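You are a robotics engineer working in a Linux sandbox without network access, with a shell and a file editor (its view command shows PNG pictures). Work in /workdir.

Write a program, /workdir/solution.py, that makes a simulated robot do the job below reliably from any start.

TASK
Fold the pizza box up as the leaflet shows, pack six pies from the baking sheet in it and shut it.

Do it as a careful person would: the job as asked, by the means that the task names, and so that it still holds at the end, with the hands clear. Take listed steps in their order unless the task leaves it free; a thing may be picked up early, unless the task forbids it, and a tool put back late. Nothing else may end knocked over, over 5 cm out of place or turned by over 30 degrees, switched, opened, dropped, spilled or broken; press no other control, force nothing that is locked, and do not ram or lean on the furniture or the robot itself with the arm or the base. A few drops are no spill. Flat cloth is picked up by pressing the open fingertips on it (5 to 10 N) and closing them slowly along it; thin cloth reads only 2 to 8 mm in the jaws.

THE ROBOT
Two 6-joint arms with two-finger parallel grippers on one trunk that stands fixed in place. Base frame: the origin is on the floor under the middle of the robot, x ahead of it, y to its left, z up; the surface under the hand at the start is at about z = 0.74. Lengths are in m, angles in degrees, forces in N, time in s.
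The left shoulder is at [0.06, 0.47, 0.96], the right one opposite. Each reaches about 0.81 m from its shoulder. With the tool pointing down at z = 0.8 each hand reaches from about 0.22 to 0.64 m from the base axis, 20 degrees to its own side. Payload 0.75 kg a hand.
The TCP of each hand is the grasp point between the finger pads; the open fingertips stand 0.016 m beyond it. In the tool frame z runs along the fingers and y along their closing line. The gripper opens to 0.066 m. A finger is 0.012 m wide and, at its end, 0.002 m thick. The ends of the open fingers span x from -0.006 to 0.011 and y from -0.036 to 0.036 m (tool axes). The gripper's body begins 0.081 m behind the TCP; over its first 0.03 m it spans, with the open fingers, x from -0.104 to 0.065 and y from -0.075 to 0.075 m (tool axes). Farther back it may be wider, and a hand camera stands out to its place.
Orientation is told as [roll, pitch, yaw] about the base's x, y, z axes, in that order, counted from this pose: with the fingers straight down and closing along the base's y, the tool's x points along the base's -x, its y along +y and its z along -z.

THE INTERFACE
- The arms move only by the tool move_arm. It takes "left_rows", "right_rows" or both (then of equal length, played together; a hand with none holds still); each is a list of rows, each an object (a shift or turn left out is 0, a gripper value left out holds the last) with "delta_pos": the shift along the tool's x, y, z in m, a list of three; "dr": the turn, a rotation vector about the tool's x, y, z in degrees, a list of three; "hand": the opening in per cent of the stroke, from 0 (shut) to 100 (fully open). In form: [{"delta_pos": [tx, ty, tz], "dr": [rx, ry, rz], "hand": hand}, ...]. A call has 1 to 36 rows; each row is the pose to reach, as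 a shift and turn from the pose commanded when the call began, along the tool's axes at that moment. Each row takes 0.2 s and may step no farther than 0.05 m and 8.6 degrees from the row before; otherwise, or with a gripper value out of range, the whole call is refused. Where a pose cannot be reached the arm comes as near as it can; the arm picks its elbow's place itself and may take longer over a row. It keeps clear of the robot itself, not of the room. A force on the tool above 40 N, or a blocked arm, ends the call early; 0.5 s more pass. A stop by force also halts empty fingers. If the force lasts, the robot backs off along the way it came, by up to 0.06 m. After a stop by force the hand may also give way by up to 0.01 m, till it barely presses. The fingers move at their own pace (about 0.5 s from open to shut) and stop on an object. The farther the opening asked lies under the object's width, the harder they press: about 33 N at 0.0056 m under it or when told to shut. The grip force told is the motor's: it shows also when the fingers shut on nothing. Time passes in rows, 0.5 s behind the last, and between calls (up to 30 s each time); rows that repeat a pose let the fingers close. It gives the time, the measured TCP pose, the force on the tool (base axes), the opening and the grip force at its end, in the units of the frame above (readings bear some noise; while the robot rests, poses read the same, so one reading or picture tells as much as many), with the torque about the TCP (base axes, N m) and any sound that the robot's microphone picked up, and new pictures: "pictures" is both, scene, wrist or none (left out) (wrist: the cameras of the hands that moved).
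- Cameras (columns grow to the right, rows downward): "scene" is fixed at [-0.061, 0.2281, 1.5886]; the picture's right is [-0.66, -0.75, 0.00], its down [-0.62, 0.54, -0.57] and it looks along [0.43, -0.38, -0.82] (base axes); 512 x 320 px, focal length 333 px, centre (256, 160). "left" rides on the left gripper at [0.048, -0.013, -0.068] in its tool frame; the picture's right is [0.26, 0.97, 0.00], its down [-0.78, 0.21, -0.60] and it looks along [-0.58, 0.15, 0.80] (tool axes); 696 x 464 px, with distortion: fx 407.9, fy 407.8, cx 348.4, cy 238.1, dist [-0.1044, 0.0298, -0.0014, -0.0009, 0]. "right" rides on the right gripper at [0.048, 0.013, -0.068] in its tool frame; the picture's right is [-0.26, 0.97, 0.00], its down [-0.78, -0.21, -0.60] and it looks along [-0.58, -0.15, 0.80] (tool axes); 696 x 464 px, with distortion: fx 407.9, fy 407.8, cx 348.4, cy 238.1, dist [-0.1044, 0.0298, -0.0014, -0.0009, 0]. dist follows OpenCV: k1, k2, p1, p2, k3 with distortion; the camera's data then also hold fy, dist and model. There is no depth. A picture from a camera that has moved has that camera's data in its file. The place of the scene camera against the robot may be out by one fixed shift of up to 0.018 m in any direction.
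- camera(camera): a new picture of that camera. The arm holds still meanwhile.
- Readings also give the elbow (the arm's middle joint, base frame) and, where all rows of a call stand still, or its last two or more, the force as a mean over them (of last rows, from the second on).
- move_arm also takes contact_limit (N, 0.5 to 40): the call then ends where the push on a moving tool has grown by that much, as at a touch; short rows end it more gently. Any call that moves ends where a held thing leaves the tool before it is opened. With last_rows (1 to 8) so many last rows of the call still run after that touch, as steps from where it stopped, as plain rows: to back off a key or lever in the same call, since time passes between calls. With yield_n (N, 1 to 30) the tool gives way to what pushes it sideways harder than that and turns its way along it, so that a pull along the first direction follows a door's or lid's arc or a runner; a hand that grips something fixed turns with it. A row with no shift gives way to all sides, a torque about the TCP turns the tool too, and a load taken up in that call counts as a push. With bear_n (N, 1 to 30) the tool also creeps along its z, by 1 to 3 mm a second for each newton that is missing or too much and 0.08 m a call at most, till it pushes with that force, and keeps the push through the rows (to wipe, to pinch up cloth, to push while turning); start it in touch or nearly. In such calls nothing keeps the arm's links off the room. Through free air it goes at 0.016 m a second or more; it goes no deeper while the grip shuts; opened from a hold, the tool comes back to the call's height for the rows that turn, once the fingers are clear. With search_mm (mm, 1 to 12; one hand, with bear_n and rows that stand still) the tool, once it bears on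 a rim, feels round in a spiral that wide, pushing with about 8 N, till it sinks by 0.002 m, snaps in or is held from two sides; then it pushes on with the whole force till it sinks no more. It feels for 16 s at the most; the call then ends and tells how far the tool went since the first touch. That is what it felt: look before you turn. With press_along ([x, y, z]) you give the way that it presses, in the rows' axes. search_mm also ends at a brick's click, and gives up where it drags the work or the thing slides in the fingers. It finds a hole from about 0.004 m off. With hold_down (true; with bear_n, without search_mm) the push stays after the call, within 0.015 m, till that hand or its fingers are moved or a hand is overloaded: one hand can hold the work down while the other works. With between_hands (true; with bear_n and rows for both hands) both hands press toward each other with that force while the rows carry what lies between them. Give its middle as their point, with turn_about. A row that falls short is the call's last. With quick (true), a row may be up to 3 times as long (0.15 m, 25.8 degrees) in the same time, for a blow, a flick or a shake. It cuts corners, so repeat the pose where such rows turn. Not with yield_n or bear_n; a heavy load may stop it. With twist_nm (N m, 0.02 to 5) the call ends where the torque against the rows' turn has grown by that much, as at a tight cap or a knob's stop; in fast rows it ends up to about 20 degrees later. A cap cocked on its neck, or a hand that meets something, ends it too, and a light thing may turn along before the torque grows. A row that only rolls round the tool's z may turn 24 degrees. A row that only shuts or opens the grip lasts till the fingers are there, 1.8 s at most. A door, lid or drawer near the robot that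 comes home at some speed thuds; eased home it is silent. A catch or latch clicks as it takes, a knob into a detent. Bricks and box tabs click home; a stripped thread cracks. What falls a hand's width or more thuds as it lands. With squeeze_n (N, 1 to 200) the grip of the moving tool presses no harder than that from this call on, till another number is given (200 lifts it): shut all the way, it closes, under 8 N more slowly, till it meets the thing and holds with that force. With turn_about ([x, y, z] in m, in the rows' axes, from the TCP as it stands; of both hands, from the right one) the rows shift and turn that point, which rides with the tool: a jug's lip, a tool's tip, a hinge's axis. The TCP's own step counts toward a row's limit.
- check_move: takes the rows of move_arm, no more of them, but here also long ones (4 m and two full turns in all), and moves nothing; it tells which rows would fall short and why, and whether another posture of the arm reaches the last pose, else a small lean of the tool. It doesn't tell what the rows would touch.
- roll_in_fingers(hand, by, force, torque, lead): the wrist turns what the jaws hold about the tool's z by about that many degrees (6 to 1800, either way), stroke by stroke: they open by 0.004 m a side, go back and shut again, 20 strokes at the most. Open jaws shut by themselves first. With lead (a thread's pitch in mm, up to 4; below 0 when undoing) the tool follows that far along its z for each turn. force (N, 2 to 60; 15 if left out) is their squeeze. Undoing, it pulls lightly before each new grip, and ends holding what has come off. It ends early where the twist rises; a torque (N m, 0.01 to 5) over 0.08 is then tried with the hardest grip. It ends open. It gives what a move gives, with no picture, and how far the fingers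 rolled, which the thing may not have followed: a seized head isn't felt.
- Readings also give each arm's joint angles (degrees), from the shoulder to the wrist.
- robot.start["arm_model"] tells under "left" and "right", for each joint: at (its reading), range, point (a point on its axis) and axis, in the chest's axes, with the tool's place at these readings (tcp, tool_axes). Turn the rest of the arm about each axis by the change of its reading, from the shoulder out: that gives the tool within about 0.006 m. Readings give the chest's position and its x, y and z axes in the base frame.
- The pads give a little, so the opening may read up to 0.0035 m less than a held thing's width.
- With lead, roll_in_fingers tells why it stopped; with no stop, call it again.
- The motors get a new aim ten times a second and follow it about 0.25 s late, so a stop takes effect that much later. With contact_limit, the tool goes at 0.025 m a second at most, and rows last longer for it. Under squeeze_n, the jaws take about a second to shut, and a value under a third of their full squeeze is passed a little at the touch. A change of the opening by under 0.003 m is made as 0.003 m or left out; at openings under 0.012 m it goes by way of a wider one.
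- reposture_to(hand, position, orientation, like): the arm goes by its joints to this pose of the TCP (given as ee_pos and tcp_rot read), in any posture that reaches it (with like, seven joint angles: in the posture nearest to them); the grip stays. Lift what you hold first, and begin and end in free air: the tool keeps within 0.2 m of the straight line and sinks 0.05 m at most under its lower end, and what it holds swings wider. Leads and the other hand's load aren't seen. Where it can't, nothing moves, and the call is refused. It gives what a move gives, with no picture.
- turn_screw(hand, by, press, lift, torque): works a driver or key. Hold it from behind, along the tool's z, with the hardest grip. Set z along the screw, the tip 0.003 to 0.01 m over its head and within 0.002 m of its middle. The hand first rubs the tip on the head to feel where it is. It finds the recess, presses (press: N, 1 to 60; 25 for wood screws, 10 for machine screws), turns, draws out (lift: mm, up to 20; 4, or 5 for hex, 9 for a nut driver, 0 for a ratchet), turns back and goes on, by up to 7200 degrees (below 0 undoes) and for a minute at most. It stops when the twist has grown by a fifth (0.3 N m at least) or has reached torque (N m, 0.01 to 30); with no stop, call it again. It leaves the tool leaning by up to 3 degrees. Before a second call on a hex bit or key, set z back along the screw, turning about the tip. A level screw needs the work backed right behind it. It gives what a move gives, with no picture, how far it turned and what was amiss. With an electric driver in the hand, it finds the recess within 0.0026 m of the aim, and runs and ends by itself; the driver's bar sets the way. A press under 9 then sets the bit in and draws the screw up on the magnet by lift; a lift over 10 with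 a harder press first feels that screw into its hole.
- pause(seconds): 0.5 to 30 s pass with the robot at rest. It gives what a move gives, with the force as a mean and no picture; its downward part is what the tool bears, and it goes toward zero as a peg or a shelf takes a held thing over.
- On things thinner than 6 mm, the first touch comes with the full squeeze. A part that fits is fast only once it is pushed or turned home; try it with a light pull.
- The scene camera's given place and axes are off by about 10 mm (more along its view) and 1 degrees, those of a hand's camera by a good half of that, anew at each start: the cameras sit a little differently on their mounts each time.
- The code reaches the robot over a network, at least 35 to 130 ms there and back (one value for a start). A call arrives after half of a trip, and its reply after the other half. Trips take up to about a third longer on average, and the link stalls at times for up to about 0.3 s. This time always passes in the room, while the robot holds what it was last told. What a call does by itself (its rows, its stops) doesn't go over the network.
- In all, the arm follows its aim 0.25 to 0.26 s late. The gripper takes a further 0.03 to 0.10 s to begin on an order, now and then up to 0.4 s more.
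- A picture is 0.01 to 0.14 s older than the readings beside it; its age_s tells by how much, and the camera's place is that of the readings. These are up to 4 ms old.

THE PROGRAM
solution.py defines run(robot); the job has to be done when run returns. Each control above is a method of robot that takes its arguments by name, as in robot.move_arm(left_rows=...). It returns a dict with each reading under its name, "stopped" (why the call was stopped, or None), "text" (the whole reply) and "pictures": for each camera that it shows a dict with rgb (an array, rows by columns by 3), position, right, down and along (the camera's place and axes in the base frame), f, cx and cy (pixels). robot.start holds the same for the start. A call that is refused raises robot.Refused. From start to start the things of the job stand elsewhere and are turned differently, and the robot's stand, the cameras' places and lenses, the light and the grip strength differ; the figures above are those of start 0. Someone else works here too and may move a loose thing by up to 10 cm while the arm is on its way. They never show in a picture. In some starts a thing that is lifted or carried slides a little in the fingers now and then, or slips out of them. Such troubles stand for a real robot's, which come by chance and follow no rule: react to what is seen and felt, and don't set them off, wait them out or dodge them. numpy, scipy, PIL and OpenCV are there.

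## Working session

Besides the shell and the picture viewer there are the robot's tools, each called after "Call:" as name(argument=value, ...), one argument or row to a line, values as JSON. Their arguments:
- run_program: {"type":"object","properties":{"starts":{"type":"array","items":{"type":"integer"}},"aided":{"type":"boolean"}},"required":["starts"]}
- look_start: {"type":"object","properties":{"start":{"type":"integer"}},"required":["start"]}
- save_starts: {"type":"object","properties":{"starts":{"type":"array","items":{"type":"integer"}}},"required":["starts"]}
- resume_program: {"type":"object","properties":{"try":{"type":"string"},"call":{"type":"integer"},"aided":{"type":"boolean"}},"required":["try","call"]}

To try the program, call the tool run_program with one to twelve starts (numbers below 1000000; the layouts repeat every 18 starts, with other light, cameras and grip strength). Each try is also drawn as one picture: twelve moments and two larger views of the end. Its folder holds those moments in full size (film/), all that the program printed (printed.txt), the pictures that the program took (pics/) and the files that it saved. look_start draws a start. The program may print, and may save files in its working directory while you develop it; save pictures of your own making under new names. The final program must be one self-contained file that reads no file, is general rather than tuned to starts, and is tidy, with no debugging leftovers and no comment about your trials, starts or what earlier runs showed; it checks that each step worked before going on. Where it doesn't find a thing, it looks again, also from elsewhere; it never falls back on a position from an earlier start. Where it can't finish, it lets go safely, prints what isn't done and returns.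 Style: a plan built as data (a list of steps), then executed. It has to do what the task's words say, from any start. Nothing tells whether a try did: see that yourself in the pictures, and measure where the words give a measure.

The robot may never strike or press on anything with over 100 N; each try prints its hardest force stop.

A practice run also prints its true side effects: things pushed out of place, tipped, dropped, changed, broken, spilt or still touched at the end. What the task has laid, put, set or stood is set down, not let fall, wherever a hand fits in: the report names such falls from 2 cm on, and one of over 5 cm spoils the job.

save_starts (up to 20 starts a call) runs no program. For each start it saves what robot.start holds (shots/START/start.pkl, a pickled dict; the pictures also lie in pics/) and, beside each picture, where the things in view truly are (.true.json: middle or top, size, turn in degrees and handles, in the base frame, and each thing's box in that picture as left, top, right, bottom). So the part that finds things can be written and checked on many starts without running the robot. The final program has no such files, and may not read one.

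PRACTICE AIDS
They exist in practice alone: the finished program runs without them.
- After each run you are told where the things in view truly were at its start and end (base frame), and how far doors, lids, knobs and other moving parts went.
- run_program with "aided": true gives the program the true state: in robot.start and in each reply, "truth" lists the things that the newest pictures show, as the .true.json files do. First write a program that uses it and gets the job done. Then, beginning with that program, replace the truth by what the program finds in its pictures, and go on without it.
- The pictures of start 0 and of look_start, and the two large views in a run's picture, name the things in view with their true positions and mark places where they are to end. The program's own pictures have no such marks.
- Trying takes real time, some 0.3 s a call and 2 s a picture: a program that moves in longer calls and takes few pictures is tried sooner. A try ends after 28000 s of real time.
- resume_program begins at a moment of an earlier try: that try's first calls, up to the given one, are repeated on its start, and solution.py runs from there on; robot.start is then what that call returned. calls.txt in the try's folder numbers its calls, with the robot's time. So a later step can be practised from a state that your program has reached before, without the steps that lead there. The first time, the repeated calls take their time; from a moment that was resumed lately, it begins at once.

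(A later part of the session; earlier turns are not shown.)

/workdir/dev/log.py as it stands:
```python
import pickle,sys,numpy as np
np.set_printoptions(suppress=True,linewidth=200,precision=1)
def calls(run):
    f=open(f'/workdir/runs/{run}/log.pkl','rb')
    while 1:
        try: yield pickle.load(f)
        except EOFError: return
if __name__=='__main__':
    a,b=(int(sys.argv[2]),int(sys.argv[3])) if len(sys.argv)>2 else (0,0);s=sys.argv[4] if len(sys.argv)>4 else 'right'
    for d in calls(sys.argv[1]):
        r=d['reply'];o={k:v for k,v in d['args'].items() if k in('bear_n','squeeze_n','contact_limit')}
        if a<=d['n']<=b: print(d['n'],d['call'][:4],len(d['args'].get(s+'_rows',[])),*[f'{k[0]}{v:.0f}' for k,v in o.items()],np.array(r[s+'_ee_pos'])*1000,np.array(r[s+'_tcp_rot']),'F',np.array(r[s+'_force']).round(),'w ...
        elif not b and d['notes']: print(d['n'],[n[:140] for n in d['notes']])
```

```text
truly, at the start (base frame, m): pizza box middle [0.329, -0.242, 0.741], turned -172.0 degrees; pie middle [0.443, 0.124, 0.755], turned 124.0 degrees; pizza box inside top [0.329, -0.244, 0.743], turned -172.0 degrees; pie middle [0.374, 0.078, 0.755], turned 161.0 degrees; pie middle [0.328, 0.148, 0.755], turned -88.0 degrees; pie middle [0.259, 0.102, 0.755], turned -51.0 degrees; pie middle [0.305, 0.032, 0.755], turned -162.0 degrees; pie middle [0.397, 0.194, 0.755], turned -125.0 degrees; baking sheet middle [0.351, 0.113, 0.744], turned 124.0 degrees; pizza box front wall middle [0.31, -0.112, 0.741], turned to -0.0 degrees (shut 90.0, open 0.0); pizza box wall top middle [0.306, -0.083, 0.741], turned to -0.0 degrees (shut 90.0, open 0.0); pizza box inner wall middle [0.302, -0.055, 0.741], turned to 0.0 degrees (shut 90.0, open 0.0); pizza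 box left front ear middle [0.436, -0.093, 0.741], turned to -0.0 degrees (shut 90.0, open 0.0); pizza box left side middle [0.455, -0.224, 0.741], turned to 0.0 degrees (shut 90.0, open 0.0); pizza box right side middle [0.203, -0.261, 0.741], turned to 0.0 degrees (shut 90.0, open 0.0); pizza box back wall middle [0.348, -0.373, 0.741], turned to -0.0 degrees (shut 90.0, open 0.0)
truly, at the end (base frame, m): pizza box inside top [0.403, -0.232, 0.743], turned 179.0 degrees; pie middle [0.403, -0.211, 0.754], turned 151.0 degrees; baking sheet middle [0.351, 0.113, 0.744], turned 124.0 degrees; pizza box right back ear middle [0.328, -0.333, 0.767], turned to 89.6 degrees (shut 90.0, open 0.0); pizza box back wall middle [0.401, -0.337, 0.767], turned to 89.5 degrees (shut 90.0, open 0.0); pizza box lid middle [0.403, -0.236, 0.789], turned to 92.6 degrees (shut 90.0, open 0.0); pizza box right lid wing middle [0.305, -0.232, 0.768], turned to 87.9 degrees (shut 90.0, open 0.0); pizza box right side middle [0.301, -0.229, 0.767], turned to 89.5 degrees (shut 90.0, open 0.0); pizza box left side middle [0.503, -0.231, 0.767], turned to 91.5 degrees (shut 90.0, open 0.0); pizza box wall top middle [0.404, -0.127, 0.793], turned to 81.6 degrees (shut 90.0, open 0.0); box leaflet middle [0.65, -0.433, 0.873], turned -89.0 degrees; pizza box lid flap middle [0.404, -0.139, 0.764], turned to 101.6 degrees (shut 90.0, open 0.0); pizza box inner wall middle [0.404, -0.131, 0.768], turned to 97.5 degrees (shut 90.0, open 0.0)
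truly, parts that move: pizza box front wall turns from 90 (shut) to 0 (open) degrees: -0 at the start, -0.1 to 99.4 on the way, 89.5 at the end; pizza box wall top turns from 90 (shut) to 0 (open) degrees: -0 at the start, -0 to 126.8 on the way, 81.6 at the end; pizza box inner wall turns from 90 (shut) to 0 (open) degrees: 0 at the start, -1.1 to 109.4 on the way, 97.5 at the end; pizza box left front ear turns from 90 (shut) to 0 (open) degrees: -0 at the start, -37.1 to 131.9 on the way, 89.6 at the end; pizza box left side turns from 90 (shut) to 0 (open) degrees: 0 at the start, 0 to 150.3 on the way, 91.5 at the end; pizza box right side turns from 90 (shut) to 0 (open) degrees: 0 at the start, 0 to 154 on the way, 89.5 at the end; pizza box back wall turns from 90 (shut) to 0 (open) degrees: -0 at the start, -0.6 to 90.5 on the way, 89.5 at the end; pizza box right back ear turns from 90 (shut) to 0 (open) degrees: 0 at the start, -55.9 to 148.6 on the way, 89.6 at the end

start 58: the program ran to its end; ended at 2486 s after 1241 calls; force stops 5, the hardest at 42 N; side effects: none; picture: runs/079_start58/film.png
truly, at the start (base frame, m): pizza box middle [0.301, -0.274, 0.741], turned 161.0 degrees; pie middle [0.414, 0.08, 0.755], turned 41.0 degrees; pizza box inside top [0.3, -0.275, 0.743], turned 161.0 degrees; pie middle [0.432, 0.196, 0.755], turned -107.0 degrees; pie middle [0.481, 0.129, 0.755], turned -70.0 degrees; pie middle [0.384, 0.263, 0.755], turned -144.0 degrees; pie middle [0.365, 0.147, 0.755], turned 4.0 degrees; pie middle [0.317, 0.215, 0.755], turned -33.0 degrees; pizza box inner wall middle [0.364, -0.095, 0.741], turned to 0.0 degrees (shut 90.0, open 0.0); pizza box wall top middle [0.354, -0.122, 0.741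], turned to -0.0 degrees (shut 90.0, open 0.0); pizza box front wall middle [0.345, -0.149, 0.741], turned to -0.0 degrees (shut 90.0, open 0.0); pizza box right front ear middle [0.225, -0.107, 0.741], turned to -0.0 degrees (shut 90.0, open 0.0); pizza box left front ear middle [0.464, -0.191, 0.741], turned to -0.0 degrees (shut 90.0, open 0.0); baking sheet middle [0.399, 0.172, 0.744], turned -144.0 degrees; pizza box right side middle [0.181, -0.231, 0.741], turned to 0.0 degrees (shut 90.0, open 0.0); pizza box left side middle [0.42, -0.316, 0.741], turned to 0.0 degrees (shut 90.0, open 0.0)
truly, at the end (base frame, m): pizza box inside top [0.407, -0.233, 0.743], turned -176.0 degrees; pie middle [0.409, -0.211, 0.754], turned 135.0 degrees; baking sheet middle [0.399, 0.172, 0.744], turned -144.0 degrees; pizza box right back ear middle [0.341, -0.34, 0.767], turned to 89.6 degrees (shut 90.0, open 0.0); pizza box back wall middle [0.414, -0.338, 0.767], turned to 89.7 degrees (shut 90.0, open 0.0); pizza box lid middle [0.407, -0.237, 0.789], turned to 92.4 degrees (shut 90.0, open 0.0); pizza box right lid wing middle [0.31, -0.241, 0.769], turned to 87.9 degrees (shut 90.0, open 0.0); pizza box right side middle [0.305, -0.239, 0.767], turned to 89.4 degrees (shut 90.0, open 0.0); pizza box wall top middle [0.4, -0.128, 0.793], turned to 81.3 degrees (shut 90.0, open 0.0); pizza box left side middle [0.508, -0.224, 0.767], turned to 91.3 degrees (shut 90.0, open 0.0); pizza box lid flap middle [0.4, -0.14, 0.765], turned to 98.9 degrees (shut 90.0, open 0.0); pizza box inner wall middle [0.4, -0.132, 0.768], turned to 97.8 degrees (shut 90.0, open 0.0); pizza box front wall middle [0.399, -0.125, 0.767], turned to 89.5 degrees (shut 90.0, open 0.0)
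truly, parts that move: pizza box inner wall turns from 90 (shut) to 0 (open) degrees: 0 at the start, -1 to 109 on the way, 97.8 at the end; pizza box wall top turns from 90 (shut) to 0 (open) degrees: -0 at the start, -0.1 to 121.9 on the way, 81.3 at the end; pizza box front wall turns from 90 (shut) to 0 (open) degrees: -0 at the start, -0.5 to 98.6 on the way, 89.5 at the end; pizza box right front ear turns from 90 (shut) to 0 (open) degrees: -0 at the start, -47.3 to 139.5 on the way, 89.6 at the end; pizza box left front ear turns from 90 (shut) to 0 (open) degrees: -0 at the start, -25.3 to 129.2 on the way, 89.6 at the end; pizza box right side turns from 90 (shut) to 0 (open) degrees: 0 at the start, 0 to 151.1 on the way, 89.4 at the end; pizza box left side turns from 90 (shut) to 0 (open) degrees: 0 at the start, 0 to 146.8 on the way, 91.3 at the end; pizza box back wall turns from 90 (shut) to 0 (open) degrees: -0 at the start, -0.2 to 90.5 on the way, 89.7 at the end

start 59: the program ran to its end; ended at 2016 s after 1083 calls; force stops 12, the hardest at 50 N; side effects: pie box roll is still touched; picture: runs/079_start59/film.png
truly, at the start (base frame, m): pizza box middle [0.393, -0.109, 0.741], turned -163.0 degrees; pie middle [0.472, 0.185, 0.755], turned 154.0 degrees; pizza box inside top [0.393, -0.111, 0.743], turned -163.0 degrees; pie middle [0.487, 0.267, 0.755], turned -95.0 degrees; pie middle [0.636, 0.157, 0.755], turned 80.0 degrees; pie middle [0.65, 0.238, 0.755], turned -169.0 degrees; pie middle [0.554, 0.171, 0.755], turned 117.0 degrees; pie middle [0.568, 0.253, 0.755], turned -132.0 degrees; baking sheet middle [0.561, 0.212, 0.744], turned 80.0 degrees; pizza box inner wall middle [0.336, 0.072,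 0.741], turned to 0.0 degrees (shut 90.0, open 0.0); pizza box right front ear middle [0.232, -0.021, 0.741], turned to -0.0 degrees (shut 90.0, open 0.0); pizza box left front ear middle [0.474, 0.055, 0.741], turned to -0.0 degrees (shut 90.0, open 0.0); pizza box front wall middle [0.353, 0.017, 0.741], turned to -0.0 degrees (shut 90.0, open 0.0); pizza box wall top middle [0.344, 0.044, 0.741], turned to -0.0 degrees (shut 90.0, open 0.0); pizza box right side middle [0.272, -0.147, 0.741], turned to 0.0 degrees (shut 90.0, open 0.0); pizza box left side middle [0.514, -0.071, 0.741], turned to 0.0 degrees (shut 90.0, open 0.0)
truly, at the end (base frame, m): pizza box middle [0.395, -0.412, 0.742], turned -179.0 degrees; pie middle [0.472, 0.185, 0.755], turned 154.0 degrees; pizza box inside top [0.395, -0.413, 0.743], turned -179.0 degrees; pie middle [0.487, 0.267, 0.755], turned -95.0 degrees; pie middle [0.636, 0.157, 0.755], turned 80.0 degrees; pie middle [0.65, 0.238, 0.755], turned -169.0 degrees; pie middle [0.554, 0.171, 0.755], turned 117.0 degrees; pie middle [0.568, 0.253, 0.755], turned -132.0 degrees; pizza box front wall middle [0.393, -0.28, 0.748], turned to 13.7 degrees (shut 90.0, open 0.0); pizza box wall top middle [0.393, -0.252, 0.755], turned to 14.1 degrees (shut 90.0, open 0.0); pizza box inner wall middle [0.393, -0.257, 0.781], turned to 79.4 degrees (shut 90.0, open 0.0); pizza box right front ear middle [0.321, -0.305, 0.767], turned to 81.2 degrees (shut 90.0, open 0.0); pizza box left front ear middle [0.47, -0.295, 0.769], turned to 66.6 degrees (shut 90.0, open 0.0); pizza box right side middle [0.294, -0.413, 0.767], turned to 90.2 degrees (shut 90.0, open 0.0); pizza box left side middle [0.498, -0.41, 0.767], turned to 86.5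 degrees (shut 90.0, open 0.0); pizza box left back ear middle [0.473, -0.522, 0.769], turned to 72.3 degrees (shut 90.0, open 0.0)
truly, parts that move: pizza box inner wall turns from 90 (shut) to 0 (open) degrees: 0 at the start, -0.1 to 133 on the way, 79.4 at the end; pizza box right front ear turns from 90 (shut) to 0 (open) degrees: -0 at the start, -55 to 137.4 on the way, 81.2 at the end; pizza box left front ear turns from 90 (shut) to 0 (open) degrees: -0 at the start, -27.7 to 113.8 on the way, 66.6 at the end; pizza box front wall turns from 90 (shut) to 0 (open) degrees: -0 at the start, -1.8 to 94.7 on the way, 13.7 at the end; pizza box wall top turns from 90 (shut) to 0 (open) degrees: -0 at the start, -0.2 to 60.4 on the way, 14.1 at the end; pizza box right side turns from 90 (shut) to 0 (open) degrees: 0 at the start, 0 to 153.3 on the way, 90.2 at the end; pizza box left side turns from 90 (shut) to 0 (open) degrees: 0 at the start, 0 to 146.1 on the way, 86.5 at the end; pizza box right back ear turns from 90 (shut) to 0 (open) degrees: 0 at the start, -54.9 to 115.9 on the way, 67.2 at the end
TROUBLE the tabs of the front wall have not clicked home 1083

start 62: the program ran to its end; ended at 2523 s after 1296 calls; force stops 6, the hardest at 40 N; side effects: none; picture: runs/079_start62/film.png
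truly, at the start (base frame, m): pizza box middle [0.43, -0.295, 0.741], turned 166.0 degrees; pie middle [0.347, 0.051, 0.755], turned 63.0 degrees; pizza box inside top [0.43, -0.296, 0.743], turned 166.0 degrees; pie middle [0.264, 0.044, 0.755], turned 26.0 degrees; pie middle [0.257, 0.127, 0.755], turned -85.0 degrees; pie middle [0.423, 0.141, 0.755], turned -11.0 degrees; pie middle [0.34, 0.134, 0.755], turned -48.0 degrees; pie middle [0.429, 0.058, 0.755], turned 100.0 degrees; baking sheet middle [0.343, 0.092, 0.744], turned -85.0 degrees; pizza box right front ear middle [0.34, -0.135, 0.741], turned to -0.0 degrees (shut 90.0, open 0.0); pizza box right side middle [0.307, -0.263, 0.741], turned to 0.0 degrees (shut 90.0, open 0.0); pizza box front wall middle [0.463, -0.166, 0.741], turned to -0.0 degrees (shut 90.0, open 0.0); pizza box wall top middle [0.47, -0.138, 0.741], turned to -0.0 degrees (shut 90.0, open 0.0); pizza box inner wall middle [0.477, -0.111, 0.741], turned to 0.0 degrees (shut 90.0, open 0.0); pizza box right back ear middle [0.275, -0.391, 0.741], turned to 0.0 degrees (shut 90.0, open 0.0); pizza box back wall middle [0.398, -0.423, 0.741], turned to -0.0 degrees (shut 90.0, open 0.0)
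truly, at the end (base frame, m): pizza box inside top [0.403, -0.235, 0.743], turned -176.0 degrees; pie middle [0.404, -0.215, 0.754], turned -97.0 degrees; pizza box right back ear middle [0.337, -0.341, 0.767], turned to 90.0 degrees (shut 90.0, open 0.0); baking sheet middle [0.343, 0.092, 0.744], turned -85.0 degrees; pizza box back wall middle [0.41, -0.34, 0.767], turned to 90.4 degrees (shut 90.0, open 0.0); pizza box lid middle [0.403, -0.238, 0.789], turned to 91.6 degrees (shut 90.0, open 0.0); pizza box right lid wing middle [0.305, -0.242, 0.769], turned to 87.9 degrees (shut 90.0, open 0.0); pizza box right side middle [0.301, -0.24, 0.767], turned to 89.4 degrees (shut 90.0, open 0.0); pizza box left side middle [0.503, -0.227, 0.767], turned to 91.5 degrees (shut 90.0, open 0.0); pizza box wall top middle [0.396, -0.13, 0.793], turned to 82.1 degrees (shut 90.0, open 0.0); pizza box lid flap middle [0.397, -0.141, 0.765], turned to 98.9 degrees (shut 90.0, open 0.0); pizza box inner wall middle [0.396, -0.134, 0.768], turned to 97.0 degrees (shut 90.0, open 0.0); pizza box front wall middle [0.396, -0.127, 0.767], turned to 89.5 degrees (shut 90.0, open 0.0)
truly, parts that move: pizza box right front ear turns from 90 (shut) to 0 (open) degrees: -0 at the start, -24.5 to 126.5 on the way, 89.6 at the end; pizza box right side turns from 90 (shut) to 0 (open) degrees: 0 at the start, 0 to 144.9 on the way, 89.4 at the end; pizza box front wall turns from 90 (shut) to 0 (open) degrees: -0 at the start, -0.1 to 90.6 on the way, 89.5 at the end; pizza box wall top turns from 90 (shut) to 0 (open) degrees: -0 at the start, -0.1 to 128.6 on the way, 82.1 at the end; pizza box inner wall turns from 90 (shut) to 0 (open) degrees: 0 at the start, -1 to 106.4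 on the way, 97 at the end; pizza box right back ear turns from 90 (shut) to 0 (open) degrees: 0 at the start, -24.4 to 146.5 on the way, 90 at the end; pizza box back wall turns from 90 (shut) to 0 (open) degrees: -0 at the start, -0.1 to 90.5 on the way, 90.4 at the end; pizza box right lid wing turns from 90 (shut) to 0 (open) degrees: 0 at the start, 0 to 100 on the way, 87.9 at the end

start 66: the program ran to its end; ended at 2556 s after 1321 calls; force stops 5, the hardest at 49 N; side effects: none; picture: runs/079_start66/film.png
truly, at the start (base frame, m): pizza box middle [0.404, -0.238, 0.741], turned 160.0 degrees; pie middle [0.459, 0.137, 0.755], turned 134.0 degrees; pizza box inside top [0.404, -0.24, 0.743], turned 160.0 degrees; pie middle [0.342, 0.149, 0.755], turned -14.0 degrees; pie middle [0.33, 0.032, 0.755], turned 60.0 degrees; pie middle [0.278, 0.096, 0.755], turned -51.0 degrees; pie middle [0.394, 0.085, 0.755], turned 97.0 degrees; pie middle [0.406, 0.201, 0.755], turned 23.0 degrees; pizza box right front ear middle [0.331, -0.07, 0.741], turned to -0.0 degrees (shut 90.0, open 0.0); pizza box right side middle [0.285, -0.194, 0.741], turned to 0.0 degrees (shut 90.0, open 0.0); pizza box front wall middle [0.45, -0.114, 0.741], turned to -0.0 degrees (shut 90.0, open 0.0); pizza box wall top middle [0.46, -0.087, 0.741], turned to -0.0 degrees (shut 90.0, open 0.0); pizza box inner wall middle [0.47, -0.06, 0.741], turned to 0.0 degrees (shut 90.0, open 0.0); baking sheet middle [0.368, 0.117, 0.744], turned -51.0 degrees; pizza box right back ear middle [0.24, -0.318, 0.741], turned to 0.0 degrees (shut 90.0, open 0.0); pizza box left front ear middle [0.569, -0.157, 0.741], turned to -0.0 degrees (shut 90.0, open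 0.0)
truly, at the end (base frame, m): pizza box inside top [0.395, -0.229, 0.743], turned -179.0 degrees; pie middle [0.394, -0.206, 0.754], turned -59.0 degrees; baking sheet middle [0.368, 0.117, 0.744], turned -51.0 degrees; pizza box back wall middle [0.397, -0.334, 0.767], turned to 90.4 degrees (shut 90.0, open 0.0); pizza box lid middle [0.395, -0.232, 0.789], turned to 91.6 degrees (shut 90.0, open 0.0); pizza box right side middle [0.293, -0.23, 0.767], turned to 89.5 degrees (shut 90.0, open 0.0); pizza box left side middle [0.496, -0.226, 0.767], turned to 91.4 degrees (shut 90.0, open 0.0); pizza box wall top middle [0.393, -0.124, 0.793], turned to 81.7 degrees (shut 90.0, open 0.0); pizza box lid flap middle [0.393, -0.136, 0.764], turned to 101.0 degrees (shut 90.0, open 0.0); pizza box inner wall middle [0.393, -0.128, 0.768], turned to 97.4 degrees (shut 90.0, open 0.0); pizza box front wall middle [0.393, -0.121, 0.767], turned to 89.5 degrees (shut 90.0, open 0.0)
truly, parts that move: pizza box right front ear turns from 90 (shut) to 0 (open) degrees: -0 at the start, -48.1 to 129.3 on the way, 89.6 at the end; pizza box right side turns from 90 (shut) to 0 (open) degrees: 0 at the start, 0 to 151.7 on the way, 89.5 at the end; pizza box front wall turns from 90 (shut) to 0 (open) degrees: -0 at the start, -0.5 to 94.8 on the way, 89.5 at the end; pizza box wall top turns from 90 (shut) to 0 (open) degrees: -0 at the start, -0.1 to 126.2 on the way, 81.7 at the end; pizza box inner wall turns from 90 (shut) to 0 (open) degrees: 0 at the start, -1 to 108.2 on the way, 97.4 at the end; pizza box right back ear turns from 90 (shut) to 0 (open) degrees: 0 at the start, -48.1 to 142.3 on the way, 89.3 at the end; pizza box left front ear turns from 90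 (shut) to 0 (open) degrees: -0 at the start, -54.7 to 117 on the way, 89.6 at the end; pizza box back wall turns from 90 (shut) to 0 (open) degrees: -0 at the start, -1.2 to 90.6 on the way, 90.4 at the end

start 67: the program ran to its end; ended at 2521 s after 1294 calls; force stops 8, the hardest at 44 N; side effects: none; picture: runs/079_start67/film.png
truly, at the start (base frame, m): pizza box middle [0.348, -0.313, 0.741], turned -178.0 degrees; pie middle [0.236, 0.046, 0.755], turned -86.0 degrees; pizza box inside top [0.348, -0.314, 0.743], turned -178.0 degrees; pie middle [0.401, 0.057, 0.755], turned -12.0 degrees; pie middle [0.325, -0.031, 0.755], turned 62.0 degrees; pie middle [0.242, -0.037, 0.755], turned 25.0 degrees; pie middle [0.319, 0.052, 0.755], turned -49.0 degrees; pie middle [0.407, -0.025, 0.755], turned 99.0 degrees; box leaflet middle [0.644, -0.332, 0.873], turned -90.0 degrees; pizza box left back ear middle [0.479, -0.44, 0.741], turned to 0.0 degrees (shut 90.0, open 0.0); pizza box left side middle [0.475, -0.308, 0.741], turned to 0.0 degrees (shut 90.0, open 0.0); baking sheet middle [0.322, 0.01, 0.744], turned -86.0 degrees; pizza box back wall middle [0.352, -0.445, 0.741], turned to -0.0 degrees (shut 90.0, open 0.0); pizza box left lid wing middle [0.474, -0.571, 0.741], turned to 0.0 degrees (shut 90.0, open 0.0); pizza box left front ear middle [0.471, -0.176, 0.741], turned to -0.0 degrees (shut 90.0, open 0.0); pizza box inner wall middle [0.342, -0.123, 0.741], turned to 0.0 degrees (shut 90.0, open 0.0)
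truly, at the end (base frame, m): pizza box middle [0.387, -0.228, 0.741], turned 179.0 degrees; pie middle [0.333, -0.264, 0.754], turned -117.0 degrees; pizza box inside top [0.387, -0.229, 0.743], turned 179.0 degrees; pie middle [0.448, -0.269, 0.754], turned 2.0 degrees; pie middle [0.39, -0.284, 0.754], turned 127.0 degrees; pie middle [0.449, -0.188, 0.754], turned 46.0 degrees; pie middle [0.333, -0.19, 0.754], turned -113.0 degrees; pie middle [0.392, -0.209, 0.754], turned -70.0 degrees; pizza box back wall middle [0.386, -0.334, 0.767], turned to 90.5 degrees (shut 90.0, open 0.0); pizza box lid middle [0.387, -0.232, 0.789], turned to 91.6 degrees (shut 90.0, open 0.0); pizza box right side middle [0.285, -0.227, 0.767], turned to 89.4 degrees (shut 90.0, open 0.0); baking sheet middle [0.322, 0.01, 0.744], turned -86.0 degrees; pizza box left side middle [0.488, -0.229, 0.767], turned to 91.4 degrees (shut 90.0, open 0.0); pizza box wall top middle [0.388, -0.124, 0.793], turned to 80.5 degrees (shut 90.0, open 0.0); box leaflet middle [0.653, -0.331, 0.873], turned -89.0 degrees; pizza box lid flap middle [0.388, -0.135, 0.765], turned to 99.6 degrees (shut 90.0, open 0.0)
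truly, parts that move: pizza box left back ear turns from 90 (shut) to 0 (open) degrees: 0 at the start, -48 to 156.6 on the way, 93.3 at the end; pizza box left side turns from 90 (shut) to 0 (open) degrees: 0 at the start, 0 to 151.6 on the way, 91.4 at the end; pizza box back wall turns from 90 (shut) to 0 (open) degrees: -0 at the start, -1 to 90.5 on the way, 90.5 at the end; pizza box left lid wing turns from 90 (shut) to 0 (open) degrees: 0 at the start, -0.2 to 167.6 on the way, 99.6 at the end; pizza box left front ear turns from 90 (shut) to 0 (open) degrees: -0 at the start, -48 to 119.3 on the way, 89.6 at the end; pizza box inner wall turns from 90 (shut) to 0 (open) degrees: 0 at the start, -1.6 to 108.8 on the way, 98.6 at the end; pizza box lid turns from 90 (shut) to 0 (open) degrees: 0 at the start, -0.1 to 91.6 on the way, 91.6 at the end; pizza box front wall turns from 90 (shut) to 0 (open) degrees: -0 at the start, -0.3 to 93.4 on the way, 89.5 at the end

start 68: the program ran to its end; ended at 2533 s after 1253 calls; force stops 4, the hardest at 44 N; side effects: none; picture: runs/079_start68/film.png
truly, at the start (base frame, m): pizza box middle [0.3, -0.251, 0.741], turned -161.0 degrees; pie middle [0.45, 0.109, 0.755], turned 154.0 degrees; pizza box inside top [0.3, -0.252, 0.743], turned -161.0 degrees; pie middle [0.338, 0.231, 0.755], turned -132.0 degrees; pie middle [0.389, 0.053, 0.755], turned 43.0 degrees; pie middle [0.333, 0.114, 0.755], turned 80.0 degrees; pie middle [0.394, 0.17, 0.755], turned -169.0 degrees; pie middle [0.276, 0.175, 0.755], turned 117.0 degrees; pizza box wall top middle [0.246, -0.098, 0.741], turned to -0.0 degrees (shut 90.0, open 0.0); pizza box inner wall middle [0.237, -0.072, 0.741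], turned to 0.0 degrees (shut 90.0, open 0.0); pizza box front wall middle [0.256, -0.126, 0.741], turned to -0.0 degrees (shut 90.0, open 0.0); baking sheet middle [0.363, 0.142, 0.744], turned 43.0 degrees; pizza box left front ear middle [0.376, -0.084, 0.741], turned to -0.0 degrees (shut 90.0, open 0.0); pizza box left side middle [0.42, -0.209, 0.741], turned to 0.0 degrees (shut 90.0, open 0.0); pizza box right side middle [0.18, -0.293, 0.741], turned to 0.0 degrees (shut 90.0, open 0.0); pizza box back wall middle [0.343, -0.375, 0.741], turned to -0.0 degrees (shut 90.0, open 0.0)
truly, at the end (base frame, m): pizza box inside top [0.406, -0.239, 0.743], turned -180.0 degrees; pie middle [0.406, -0.221, 0.754], turned 160.0 degrees; baking sheet middle [0.363, 0.142, 0.744], turned 43.0 degrees; pizza box right back ear middle [0.333, -0.341, 0.767], turned to 89.7 degrees (shut 90.0, open 0.0); pizza box back wall middle [0.406, -0.345, 0.767], turned to 87.7 degrees (shut 90.0, open 0.0); pizza box lid middle [0.406, -0.244, 0.789], turned to 94.3 degrees (shut 90.0, open 0.0); pizza box right lid wing middle [0.308, -0.242, 0.768], turned to 87.9 degrees (shut 90.0, open 0.0); pizza box right side middle [0.304, -0.237, 0.767], turned to 89.6 degrees (shut 90.0, open 0.0); pizza box left side middle [0.507, -0.237, 0.767], turned to 91.5 degrees (shut 90.0, open 0.0); pizza box wall top middle [0.406, -0.133, 0.793], turned to 83.0 degrees (shut 90.0, open 0.0); pizza box lid flap middle [0.406, -0.147, 0.764], turned to 100.7 degrees (shut 90.0, open 0.0); pizza box inner wall middle [0.406, -0.137, 0.768], turned to 96.1 degrees (shut 90.0, open 0.0); pizza box front wall middle [0.406, -0.13, 0.767], turned to 89.5 degrees (shut 90.0, open 0.0)
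truly, parts that move: pizza box wall top turns from 90 (shut) to 0 (open) degrees: -0 at the start, -0.1 to 127.8 on the way, 83 at the end; pizza box inner wall turns from 90 (shut) to 0 (open) degrees: 0 at the start, -3.7 to 110.5 on the way, 96.1 at the end; pizza box front wall turns from 90 (shut) to 0 (open) degrees: -0 at the start, -0.3 to 97.3 on the way, 89.5 at the end; pizza box left front ear turns from 90 (shut) to 0 (open) degrees: -0 at the start, -53.3 to 126.3 on the way, 89.6 at the end; pizza box left side turns from 90 (shut) to 0 (open) degrees: 0 at the start, 0 to 153.2 on the way, 91.5 at the end; pizza box right side turns from 90 (shut) to 0 (open) degrees: 0 at the start, 0 to 153.2 on the way, 89.6 at the end; pizza box back wall turns from 90 (shut) to 0 (open) degrees: -0 at the start, -2.6 to 87.7 on the way, 87.7 at the end; pizza box right back ear turns from 90 (shut) to 0 (open) degrees: 0 at the start, -53.6 to 142.1 on the way, 89.7 at the end

start 69: the program ran to its end; ended at 2559 s after 1277 calls; force stops 4, the hardest at 44 N; side effects: none; picture: runs/079_start69/film.png
truly, at the start (base frame, m): pizza box middle [0.393, -0.24, 0.741], turned -160.0 degrees; pie middle [0.443, 0.103, 0.755], turned 37.0 degrees; pizza box inside top [0.393, -0.242, 0.743], turned -160.0 degrees; pie middle [0.549, 0.152, 0.755], turned -37.0 degrees; pie middle [0.365, 0.132, 0.755], turned 0.0 degrees; pie middle [0.52, 0.074, 0.755], turned 74.0 degrees; pie middle [0.394, 0.21, 0.755], turned -111.0 degrees; pie middle [0.472, 0.181, 0.755], turned -74.0 degrees; baking sheet middle [0.457, 0.142, 0.744], turned -111.0 degrees; pizza box front wall middle [0.348, -0.115, 0.741], turned to -0.0 degrees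 (shut 90.0, open 0.0); pizza box wall top middle [0.339, -0.088, 0.741], turned to -0.0 degrees (shut 90.0, open 0.0); pizza box right front ear middle [0.228, -0.158, 0.741], turned to -0.0 degrees (shut 90.0, open 0.0); pizza box inner wall middle [0.329, -0.062, 0.741], turned to 0.0 degrees (shut 90.0, open 0.0); pizza box right side middle [0.273, -0.283, 0.741], turned to 0.0 degrees (shut 90.0, open 0.0); pizza box left front ear middle [0.468, -0.073, 0.741], turned to -0.0 degrees (shut 90.0, open 0.0); pizza box left side middle [0.512, -0.198, 0.741], turned to 0.0 degrees (shut 90.0, open 0.0)
truly, at the end (base frame, m): pizza box inside top [0.394, -0.236, 0.743], turned 178.0 degrees; pie middle [0.399, -0.216, 0.754], turned -135.0 degrees; pizza box back wall middle [0.39, -0.342, 0.767], turned to 88.2 degrees (shut 90.0, open 0.0); baking sheet middle [0.457, 0.142, 0.744], turned -111.0 degrees; pizza box lid middle [0.393, -0.241, 0.789], turned to 93.9 degrees (shut 90.0, open 0.0); pizza box right lid wing middle [0.296, -0.235, 0.768], turned to 87.9 degrees (shut 90.0, open 0.0); pizza box right side middle [0.292, -0.231, 0.767], turned to 89.7 degrees (shut 90.0, open 0.0); pizza box left side middle [0.494, -0.238, 0.767], turned to 91.5 degrees (shut 90.0, open 0.0); pizza box wall top middle [0.397, -0.131, 0.793], turned to 82.0 degrees (shut 90.0, open 0.0); pizza box lid flap middle [0.397, -0.145, 0.764], turned to 101.5 degrees (shut 90.0, open 0.0); pizza box inner wall middle [0.397, -0.135, 0.768], turned to 97.1 degrees (shut 90.0, open 0.0); pizza box front wall middle [0.397, -0.127, 0.767], turned to 89.5 degrees (shut 90.0, open 0.0)
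truly, parts that move: pizza box front wall turns from 90 (shut) to 0 (open) degrees: -0 at the start, -0.7 to 91.4 on the way, 89.5 at the end; pizza box wall top turns from 90 (shut) to 0 (open) degrees: -0 at the start, -0.1 to 126 on the way, 82 at the end; pizza box right front ear turns from 90 (shut) to 0 (open) degrees: -0 at the start, -52 to 131.8 on the way, 89.6 at the end; pizza box inner wall turns from 90 (shut) to 0 (open) degrees: 0 at the start, -1.2 to 110.7 on the way, 97.1 at the end; pizza box right side turns from 90 (shut) to 0 (open) degrees: 0 at the start, 0 to 152.7 on the way, 89.7 at the end; pizza box left front ear turns from 90 (shut) to 0 (open) degrees: -0 at the start, -27.9 to 120.6 on the way, 89.6 at the end; pizza box left side turns from 90 (shut) to 0 (open) degrees: 0 at the start, 0 to 146.7 on the way, 91.5 at the end; pizza box right back ear turns from 90 (shut) to 0 (open) degrees: 0 at the start, -52 to 144.1 on the way, 85.7 at the end

start 71: the program ran to its end; ended at 2640 s after 1360 calls; force stops 5, the hardest at 45 N; side effects: none; picture: runs/079_start71/film.png
truly, at the start (base frame, m): pizza box middle [0.429, -0.147, 0.741], turned 172.0 degrees; pie middle [0.436, 0.154, 0.755], turned 152.0 degrees; pizza box inside top [0.428, -0.149, 0.743], turned 172.0 degrees; pie middle [0.533, 0.219, 0.755], turned -134.0 degrees; pie middle [0.452, 0.236, 0.755], turned -97.0 degrees; pie middle [0.517, 0.138, 0.755], turned 115.0 degrees; pie middle [0.615, 0.203, 0.755], turned -171.0 degrees; pizza box right side middle [0.303, -0.129, 0.741], turned to 0.0 degrees (shut 90.0, open 0.0); pizza box front wall middle [0.448, -0.016, 0.741], turned to -0.0 degrees (shut 90.0, open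 0.0); pizza box right front ear middle [0.322, 0.003, 0.741], turned to -0.0 degrees (shut 90.0, open 0.0); pizza box wall top middle [0.452, 0.013, 0.741], turned to -0.0 degrees (shut 90.0, open 0.0); pizza box back wall middle [0.41, -0.278, 0.741], turned to -0.0 degrees (shut 90.0, open 0.0); baking sheet middle [0.525, 0.179, 0.744], turned 78.0 degrees; pizza box left side middle [0.555, -0.165, 0.741], turned to 0.0 degrees (shut 90.0, open 0.0); pizza box inner wall middle [0.456, 0.041, 0.741], turned to 0.0 degrees (shut 90.0, open 0.0); pizza box left front ear middle [0.574, -0.034, 0.741], turned to -0.0 degrees (shut 90.0, open 0.0)
truly, at the end (base frame, m): pizza box inside top [0.404, -0.228, 0.743], turned -178.0 degrees; pie middle [0.409, -0.21, 0.754], turned 100.0 degrees; pizza box right back ear middle [0.335, -0.333, 0.767], turned to 89.6 degrees (shut 90.0, open 0.0); pizza box back wall middle [0.408, -0.333, 0.767], turned to 90.0 degrees (shut 90.0, open 0.0); baking sheet middle [0.525, 0.179, 0.744], turned 78.0 degrees; pizza box lid middle [0.404, -0.232, 0.789], turned to 92.1 degrees (shut 90.0, open 0.0); pizza box right lid wing middle [0.307, -0.233, 0.768], turned to 87.9 degrees (shut 90.0, open 0.0); pizza box right side middle [0.303, -0.231, 0.767], turned to 89.5 degrees (shut 90.0, open 0.0); pizza box left side middle [0.505, -0.223, 0.767], turned to 91.5 degrees (shut 90.0, open 0.0); pizza box wall top middle [0.4, -0.123, 0.793], turned to 80.7 degrees (shut 90.0, open 0.0); pizza box lid flap middle [0.401, -0.135, 0.764], turned to 101.3 degrees (shut 90.0, open 0.0); pizza box inner wall middle [0.4, -0.127, 0.769], turned to 98.4 degrees (shut 90.0, open 0.0)
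truly, parts that move: pizza box right side turns from 90 (shut) to 0 (open) degrees: 0 at the start, 0 to 154.2 on the way, 89.5 at the end; pizza box front wall turns from 90 (shut) to 0 (open) degrees: -0 at the start, -0.1 to 94.5 on the way, 89.5 at the end; pizza box right front ear turns from 90 (shut) to 0 (open) degrees: -0 at the start, -57 to 126.5 on the way, 89.6 at the end; pizza box wall top turns from 90 (shut) to 0 (open) degrees: -0 at the start, -0.1 to 124.9 on the way, 80.7 at the end; pizza box back wall turns from 90 (shut) to 0 (open) degrees: -0 at the start, -0.2 to 90.5 on the way, 90 at the end; pizza box left side turns from 90 (shut) to 0 (open) degrees: 0 at the start, 0 to 153.1 on the way, 91.5 at the end; pizza box inner wall turns from 90 (shut) to 0 (open) degrees: 0 at the start, -1.1 to 109.3 on the way, 98.4 at the end; pizza box left front ear turns from 90 (shut) to 0 (open) degrees: -0 at the start, -52 to 113.8 on the way, 89.6 at the end
```

```bash
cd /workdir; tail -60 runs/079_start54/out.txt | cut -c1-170
```

```text
    pies [-1.  1.]
    grip right [332. 105. 750.] w41.9 g4.4 [-0.1 -2.5  5.7] 
    put right [ 344. -184.  753.] w41.6 g4.0 [-1.6 -2.5  1.4] 
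 look103 sh0.87 ov0.96 at 399,-230,-1 err[ 0.7 -0.9  1.5  0.7] back=23/None lid=20/None
    pies [-1.  2.] [-1.  2.] [1. 2.] [1. 1.] [1. 0.]
    pies [-2.  3.]
    grip left [477. 218. 750.] w41.9 g8.3 [ 2.5 -3.1  4.9] 
    put left [331. 105. 753.] w41.4 g4.6 [ 2.  -2.5  4.3] 
    pies [-1.  0.]
    grip right [332. 101. 747.] w42.1 g3.8 [0.7 0.7 7.7] 
    put right [ 400. -210.  750.] w42.1 g3.3 [ 2.1 -2.   7. ] 
 look106 sh0.86 ov0.92 at 399,-229,-1 err[ 1.  -0.3  1.1  0.7] back=20/None lid=24/None
    pies [0. 1.] [-1.  2.] [-1.  1.] [1. 1.] [1. 2.] [1. 0.]
== move_box (400, -235, 0) (23, 45, 10) @ 1181 23:03
 look107 sh0.87 ov0.86 at 403,-229,-1 err[5.5 0.2 0.2 0.6]
== hold_box @ 1183 23:03
   hold 46 [-103.5   53.5   38.1] 1.8 [ 3.4 -6.8 13.4]
== swing_lid @ 1190 23:03
   [ 15.  15. -70. 165.   0.] tip [-103. -309.   79.] F [-0. -0.  3.] w66 x=400 y=-228 yaw=-2 tilt=0 lid=20 flap=103 near wing=61 
   [ 25.  22. -70. 165.   0.] tip [-103. -274.  139.] F [ 5. -2. -4.] w66 x=400 y=-228 yaw=-2 tilt=0 lid=23 flap=103 near wing=61 
   [ 40.  28. -75. 150.   0.] tip [-107. -207.  174.] F [ 4. -3. -2.] w66 x=400 y=-228 yaw=-2 tilt=0 lid=27 flap=103 
   [ 60.  42. -85. 120.   0.] tip [-116. -113.  169.] F [ 1. -0. -4.] w66 x=400 y=-228 yaw=-2 tilt=0 back=62 lid=37 flap=103 near wing=61 
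   [ 68.  50. -87.  95.   0.] tip [-118.  -84.  135.] F [-3. -2.  1.] w66 x=400 y=-228 yaw=-2 tilt=0 back=74 lid=42 flap=103 near wing=61 
   [ 68.  50. -87.  95.  42.] tip [-109.  -62.  139.] F [ 3. -0.  0.] w66 x=400 y=-228 yaw=-2 tilt=0 back=72 lid=42 flap=103 near wing=61 
   [ 68.  50. -46.  95.  42.] tip [-73. -61. 132.] F [-8. -2.  1.] w66 x=404 y=-225 yaw=0 tilt=0 back=72 lid=43 flap=103 near wing=94 
   [ 76.  57. -46.  92.  42.] tip [-71. -37. 117.] F [-9. -7.  5.] w66 x=404 y=-225 yaw=0 tilt=0 back=79 lid=49 flap=103 
   # 1210 stopped in row 6 (right hand): the force on the tool passed its limit 
   [ 82.  64. -46.  88.  42.] tip [-63. -34. 115.] F [-1.  0.  1.] w66 x=409 y=-220 yaw=2 tilt=0 back=80 lid=48  the force on the tool passed 
   [ 82.  64. -78.  88.  42.] tip [-84. -30. 113.] F [ 9. -5.  6.] w66 x=409 y=-220 yaw=1 tilt=0 back=82 lid=48 far wing=72 near wing=86 
== free_box @ 1213 23:04
== lower_lid @ 1217 23:05
   # 1218 stopped in row 9 (right hand): the force on the tool passed its limit 
   down tip [-85. -26. 102.] F [ 0. -0.  6.] w66 x=415 y=-210 yaw=-2 tilt=0 back=82 lid=48 far wing=71 near wing=66 
== press_lid @ 1223 23:05
 look108 sh0.22 ov0.96 at 461,-190,-1 err lid=68/50.4
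 look110 sh0.27 ov0.72 at 530,-328,26 err[  61.2 -124.6    1.1    5.8] lid=116/24.3
 look111 sh0.13 ov0.72 at 542,-304,40 err[  73.1 -100.8   -0.    20.3] lid=116/24.3
 look113 sh0.19 ov0.65 at 569,-359,35 err[ 100.4 -155.8    0.9   14.8] lid=94/24.3
 look114 sh0.31 ov0.84 at 557,-364,23 err[  88.3 -161.4    0.6    3.4] lid=94/23.4
   press tip [-6. 70. 30.] F [-1. -0.  2.] w0 x=469 y=-203 yaw=20 tilt=0 back=31 lid=23 far wing=71 near wing=58 
 look115 sh0.00 ov0.84 at 568,-375,3 err[  98.5 -171.6    0.6  -16.9] lid=66/23.3
 look117 sh0.28 ov0.70 at 537,-341,26 err[  68.2 -138.4    0.7    6.4] lid=108/None
 look118 sh0.05 ov0.76 at 536,-334,53 err[  66.9 -130.6    0.5   33.4] lid=96/23.3
   press tip [-2. 73. 34.] F [ 0. -0.  2.] w0 x=469 y=-203 yaw=20 tilt=0 back=31 lid=23 far wing=71 near wing=58 
 look119 sh0.08 ov0.74 at 520,-346,59 err[  51.3 -143.3    0.6   38.6] lid=74/23.3
 look121 sh0.16 ov0.66 at 571,-338,38 err[ 101.5 -135.3    1.1   17.8] lid=74/None
 look122 sh0.14 ov0.78 at 559,-364,44 err[  89.9 -161.     0.6   24.4] lid=74/23.3
 look124 sh0.25 ov0.90 at 509,-267,26 err[ 40.4 -64.   -0.4   5.9] lid=40/None
 look125 sh0.64 ov0.85 at 511,-237,20 err[ 41.9 -34.1   1.7  -0.5] lid=40/23.3
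 look127 sh0.47 ov0.92 at 505,-263,20 err[ 36.2 -60.4  -5.4  -0.1] lid=29/None
   again: the box is not found
 look129 sh0.43 ov0.92 at 505,-263,19 err[ 35.7 -59.8  -5.5  -0.5]
 look130 sh0.66 ov0.82 at 490,-247,20 err[ 20.9 -44.4   2.5  -0.4] lid=26/23.3
 look132 sh0.48 ov0.92 at 505,-263,20 err[ 36.1 -60.4  -5.7  -0.2] lid=28/None
 look133 sh0.64 ov0.85 at 490,-246,20 err[ 20.9 -42.9   1.5  -0.4] lid=28/23.3
 look135 sh0.44 ov0.91 at 504,-263,20 err[ 35.5 -60.   -6.   -0.4] lid=25/None
 look136 sh0.68 ov0.84 at 490,-247,20 err[ 21.5 -44.3   2.4  -0.3] lid=25/23.3
 look138 sh0.47 ov0.92 at 505,-263,20 err[ 35.8 -59.9  -5.2  -0.3] lid=27/None
TROUBLE the box is not found
== end @ 1304
```

```bash
cd /workdir; for s in 55 59; do echo "--- $s"; awk '/== raise_flap top/{p=1} p{print} /== close_front/{if(p)exit}' runs/079_start$s/out.txt | cut -c1-150 | head -50; done
```

```text
--- 55
== raise_flap top 65 120 @ 597 22:39
 look64 sh0.67 ov0.95 at 385,-316,1 err[3.6 5.8 1.5 0.7] top=1/0.0
   close in -5,2.5 out 59,0.0 l-2 F6,11,22 w64 g6 d-4,-6,-1 a0.3 
   roll in -4,3.4 out 36,44.7 l46 F2,12,29 w58 g4 d-4,-10,-1 a19.8 
 look65 sh0.63 ov0.94 at 384,-327,0 err[5.2 4.7 0.  0.5] top=25/8.6
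   close in -10,2.6 out 52,1.9 l-1 F7,9,20 w62 g5 d-5,-5,-0 a8.6 
   roll in -10,3.5 out 17,32.0 l48 F2,10,27 w39 g0 d-5,-6,-0 a22.1 
 look66 sh0.58 ov0.94 at 385,-332,1 err[ 7.3  3.3 -0.5  0.9] top=53/10.9
   press in -26,2.6 out 40,4.8 l2 F2,2,20 w66 g0 d-7,-3,-1 a10.9 
   lean in -26,3.4 out -1,23.3 l39 F-2,2,29 w32 g0 d-7,-3,-1 a23.3 
   over in -26,3.5 out -8,17.3 l39 F4,8,18 w22 g0 d-7,-3,-1 a23.0 
   back in -25,2.6 out 13,7.6 l7 F-4,-0,22 w39 g0 d-7,-4,-1 a11.4 
 look67 sh0.58 ov0.92 at 382,-336,1 err[ 5.9  4.2 -1.2  0.7] top=73/11.1
== close_front @ 665 22:42
--- 59
== raise_flap top 65 120 @ 796 22:45
 look81 sh0.58 ov0.96 at 402,-321,1 err[ 6.7  3.8 -0.6  0.4] top=0/0.1
   close in -5,3.5 out 58,1.4 l-2 F8,10,20 w63 g7 d-7,-5,-0 a0.7 
   roll in -4,4.1 out 35,44.9 l46 F10,12,29 w57 g5 d-10,-12,-0 a22.3 
   # 819 stopped in row 2 (right hand): the force on the tool passed its limit 
 look82 sh0.50 ov0.95 at 398,-328,1 err[5.4 5.4 0.3 0.2] top=22/9.7
 look84 sh0.84 ov0.98 at 399,-332,2 err[5.9 1.1 1.8 0.9] top=22/9.7
 look85 sh0.57 ov0.95 at 398,-332,1 err[5.3 1.4 1.3 0.4] top=18/9.7
   close in -8,3.5 out 51,3.1 l-0 F6,7,21 w59 g5 d-5,-2,-0 a9.7 
   roll in -10,4.3 out 16,34.5 l49 F12,10,29 w40 g0 d-7,-3,-0 a26.3 
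 look86 sh0.52 ov0.95 at 397,-338,3 err[ 9.8 -1.4 -0.3  1.7] top=48/13.2
   press in -28,3.6 out 38,5.8 l2 F4,3,19 w66 g0 d-10,1,-2 a13.2 
   lean in -28,4.4 out -5,23.4 l40 F7,5,28 w30 g0 d-10,0,-2 a43.4 
   over in -25,4.5 out -10,16.8 l40 F11,7,21 w19 g0 d-11,-1,-2 a35.9 
   back in -26,3.7 out 11,8.2 l7 F-6,-3,23 w37 g0 d-14,-4,-2 a21.1 
 look87 sh0.53 ov0.95 at 391,-345,2 err[ 7.5 -0.1 -0.2  0.8] top=75/21.1
== close_front @ 870 22:48
```

```bash
cd /workdir; cat dev/pr.py dev/st.py; for s in 54 56 57 58 62 66 67 68 69 71; do echo "--- $s"; awk '/== raise_flap top/{p=1} p{print} /== close_front/{if(p)exit}' runs/079_start$s/out.txt | cut -c1-150 | grep -v "^==" | head -4; done
```

```text
# per-call trace of pries: flap angle / hand lean / opening / grip / vertical and inward force
from lib import *
from log import calls
run,name=sys.argv[1:3];a,b=map(int,sys.argv[3:5]);A=Arm(Fake(pickle.load(open(f'/workdir/shots/{int(run.split("start")[1])%18}/start.pkl','rb'))),'right')
A.offsets=pickle.load(open(sorted(glob.glob(f'/workdir/runs/{run}/state*.pkl'))[0],'rb'))['right']['offsets'];on=0
for d in calls(run):
    if not a<=d['n']<=b: continue
    o=d['args'];r=d['reply']
    if o.get('bear_n',0)>20 and o.get('squeeze_n',200)<100:
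        A.read(r);t=truth(r);out=rot(Z,t.get('yaw',0))@PANELS[name].out if 'yaw' in t else out;lean=np.degrees(np.arcsin(A.pose[:3,2]@out))
        if not on: print('\n@',d['n'],end=' ')
        print(f"{t.get(name,-99):.0f}/l{lean:.0f}/w{A.width:.1f}/g{A.grip:.0f}/z{A.force[2]:.0f}/i{A.force@out:.0f}",end=' ');on=1
    else: on=0
print()
# truth at the end of each plan step / per call: st.py RUN a b
from lib import *
from log import calls
import re
run=sys.argv[1];txt=open(f'/workdir/runs/{run}/out.txt').read()
marks={m[1]:int(m[2]) for m in re.finditer(r'== (.*) @ (\d+)',txt)}
a,b=(int(x) if x.isdigit() else [v for k,v in marks.items() if k.startswith(x)][0] for x in sys.argv[2:4])
A=Arm(Fake(pickle.load(open(f'/workdir/shots/{int(run.split("start")[1])%18}/start.pkl','rb'))),'right')
A.offsets=pickle.load(open(sorted(glob.glob(f'/workdir/runs/{run}/state*.pkl'))[0],'rb'))['right']['offsets'];t={};last=''
print(run,a,b)
for d in calls(run):
    t.update(truth(d['reply']))
    if a<d['n']<=b and 'right_ee_pos' in d['reply']:
        A.read(d['reply']);B=inv(shift(t['x'],t['y'],740)@turn(Z,t['yaw']));i,o=sorted((carry(B,A.finger(s)) for s in(1,-1)),key=lambda p:p[1])
        s=f"in{i[1]-106.6:.0f},{i[2]:.0f} out{o[1]-106.6:.0f},{o[2]:.0f} z{A.force[2]:.0f} g{A.grip:.0f} y{t['y']:.0f} {'T%.0f '%t['tilt'] if t['tilt']>1 else ''}W{t['front']:.0f}/{t['top']:.0f}/{t['lip']:.0f} E{t['far front ear']:.0f},{t['near front ear']:.0f} S{t['far side']:.0f},{t['near side']:.0f}"
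        print(d['n'],s,*[n[17:50] if n.startswith('stop') else n[:20] for n in d['notes'] if n!='taken'])
--- 54
 look49 sh0.57 ov0.94 at 397,-318,0 err[1.3 3.5 0.1 0.1] top=0/0.0
   close in -6,2.3 out 58,-0.6 l-3 F7,10,22 w64 g5 d-1,-5,-0 a0.3 
   roll in -6,2.8 out 33,46.0 l48 F-2,8,26 w58 g5 d-1,-5,-0 a44.2 
 look50 sh0.52 ov0.94 at 397,-327,1 err[1.5 2.  1.1 0.5] top=20/21.8
--- 56
 look42 sh0.58 ov0.99 at 398,-314,-0 err[-2.2 -0.9 -0.7 -0. ] top=1/0.2
   close in -11,2.3 out 53,-0.3 l-2 F6,9,22 w63 g3 d1,-0,0 a0.3 
   roll in -11,3.0 out 27,47.1 l50 F2,3,28 w58 g6 d1,-1,0 a46.2 
 look43 sh0.58 ov0.99 at 396,-319,0 err[-2.3 -1.4 -0.8 -0.7] top=25/23.4
--- 57
 look46 sh0.63 ov1.00 at 393,-320,1 err[-1.1  0.8 -0.1 -0.1] top=0/0.0
   close in -6,2.4 out 55,0.2 l-2 F5,5,19 w61 g7 d1,-1,0 a0.4 
   roll in -5,3.3 out 33,46.1 l49 F3,6,26 w57 g5 d1,-2,0 a42.9 
 look47 sh0.62 ov0.99 at 392,-322,1 err[-1.2  0.9 -0.3 -0.2] top=20/21.1
--- 58
 look58 sh0.63 ov0.87 at 397,-324,3 err[-4.1 -0.6  2.6 -0.2] top=1/0.4
   close in -11,1.0 out 54,-1.6 l-2 F2,5,19 w65 g6 d4,1,0 a0.4 
   roll in -10,1.7 out 28,46.6 l50 F3,5,27 w59 g4 d4,-0,0 a48.5 
 look59 sh0.62 ov0.87 at 396,-327,3 err[-3.8 -0.7  1.4 -0.2] top=23/24.8
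--- 62
 look55 sh0.65 ov0.89 at 393,-315,0 err[-4.3 -0.4  3.  -0.8] top=0/0.0
   close in -9,1.2 out 54,-1.4 l-2 F3,8,20 w64 g4 d4,0,1 a0.5 
   roll in -4,2.1 out 31,44.6 l50 F-7,0,23 w55 g4 d4,-1,1 a43.3 
 look56 sh0.50 ov0.90 at 395,-319,-0 err[-3.1 -0.9  1.4 -0.4] top=21/21.5
--- 66
 look50 sh0.62 ov0.95 at 396,-320,1 err[-6.   2.4  3.2  0. ] top=1/0.5
   close in -6,1.3 out 56,-1.2 l-2 F3,7,19 w62 g7 d6,-3,-0 a0.8 
   roll in -2,2.4 out 34,44.7 l50 F-6,2,24 w55 g4 d6,-4,-0 a43.8 
 look51 sh0.64 ov0.95 at 398,-325,1 err[-5.2  2.   2.7  0. ] top=21/21.7
--- 67
 look55 sh0.65 ov0.91 at 407,-314,1 err[-4.4 -1.3  4.1 -0.1] top=0/-0.1
   close in -11,2.1 out 53,-0.9 l-3 F7,9,21 w64 g5 d3,0,0 a0.3 
   roll in -11,3.0 out 27,46.8 l49 F-3,3,24 w58 g4 d3,0,0 a46.1 
 look56 sh0.62 ov0.90 at 407,-320,1 err[-2.1 -2.4  2.5 -0.2] top=21/23.0
--- 68
 look49 sh0.58 ov0.91 at 395,-321,3 err[-0.1  3.8  1.6  0.5] top=2/1.1
   close in -4,2.7 out 58,0.2 l-2 F7,10,19 w62 g7 d-1,-5,-1 a1.1 
   roll in -5,4.0 out 33,46.9 l49 F2,8,29 w57 g4 d-1,-5,-1 a45.8 
 look50 sh0.56 ov0.90 at 392,-328,2 err[0.  2.8 1.6 0.2] top=21/23.0
--- 69
 look48 sh0.66 ov0.94 at 395,-320,3 err[-1.  -0.3  2.8  0. ] top=0/0.1
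   close in -9,2.6 out 55,0.3 l-2 F3,6,22 w64 g4 d1,-1,-0 a0.3 
   roll in -9,3.3 out 25,32.4 l41 F-4,-1,22 w44 g0 d1,0,-0 a10.1 
 look49 sh0.60 ov0.94 at 395,-319,3 err[-1.5  0.4  3.2 -0.4] top=8/10.1
--- 71
 look55 sh0.67 ov0.98 at 398,-322,2 err[-0.1  2.7  2.9  0.1] top=1/0.3
   close in -7,2.9 out 57,0.5 l-2 F8,11,20 w64 g4 d0,-3,-0 a0.4 
   roll in -6,3.6 out 33,46.4 l47 F-2,8,25 w58 g4 d0,-5,-0 a43.2 
 look56 sh0.47 ov0.98 at 401,-328,2 err[ 2.5  6.4 -1.  -0.3] top=22/21.2
```

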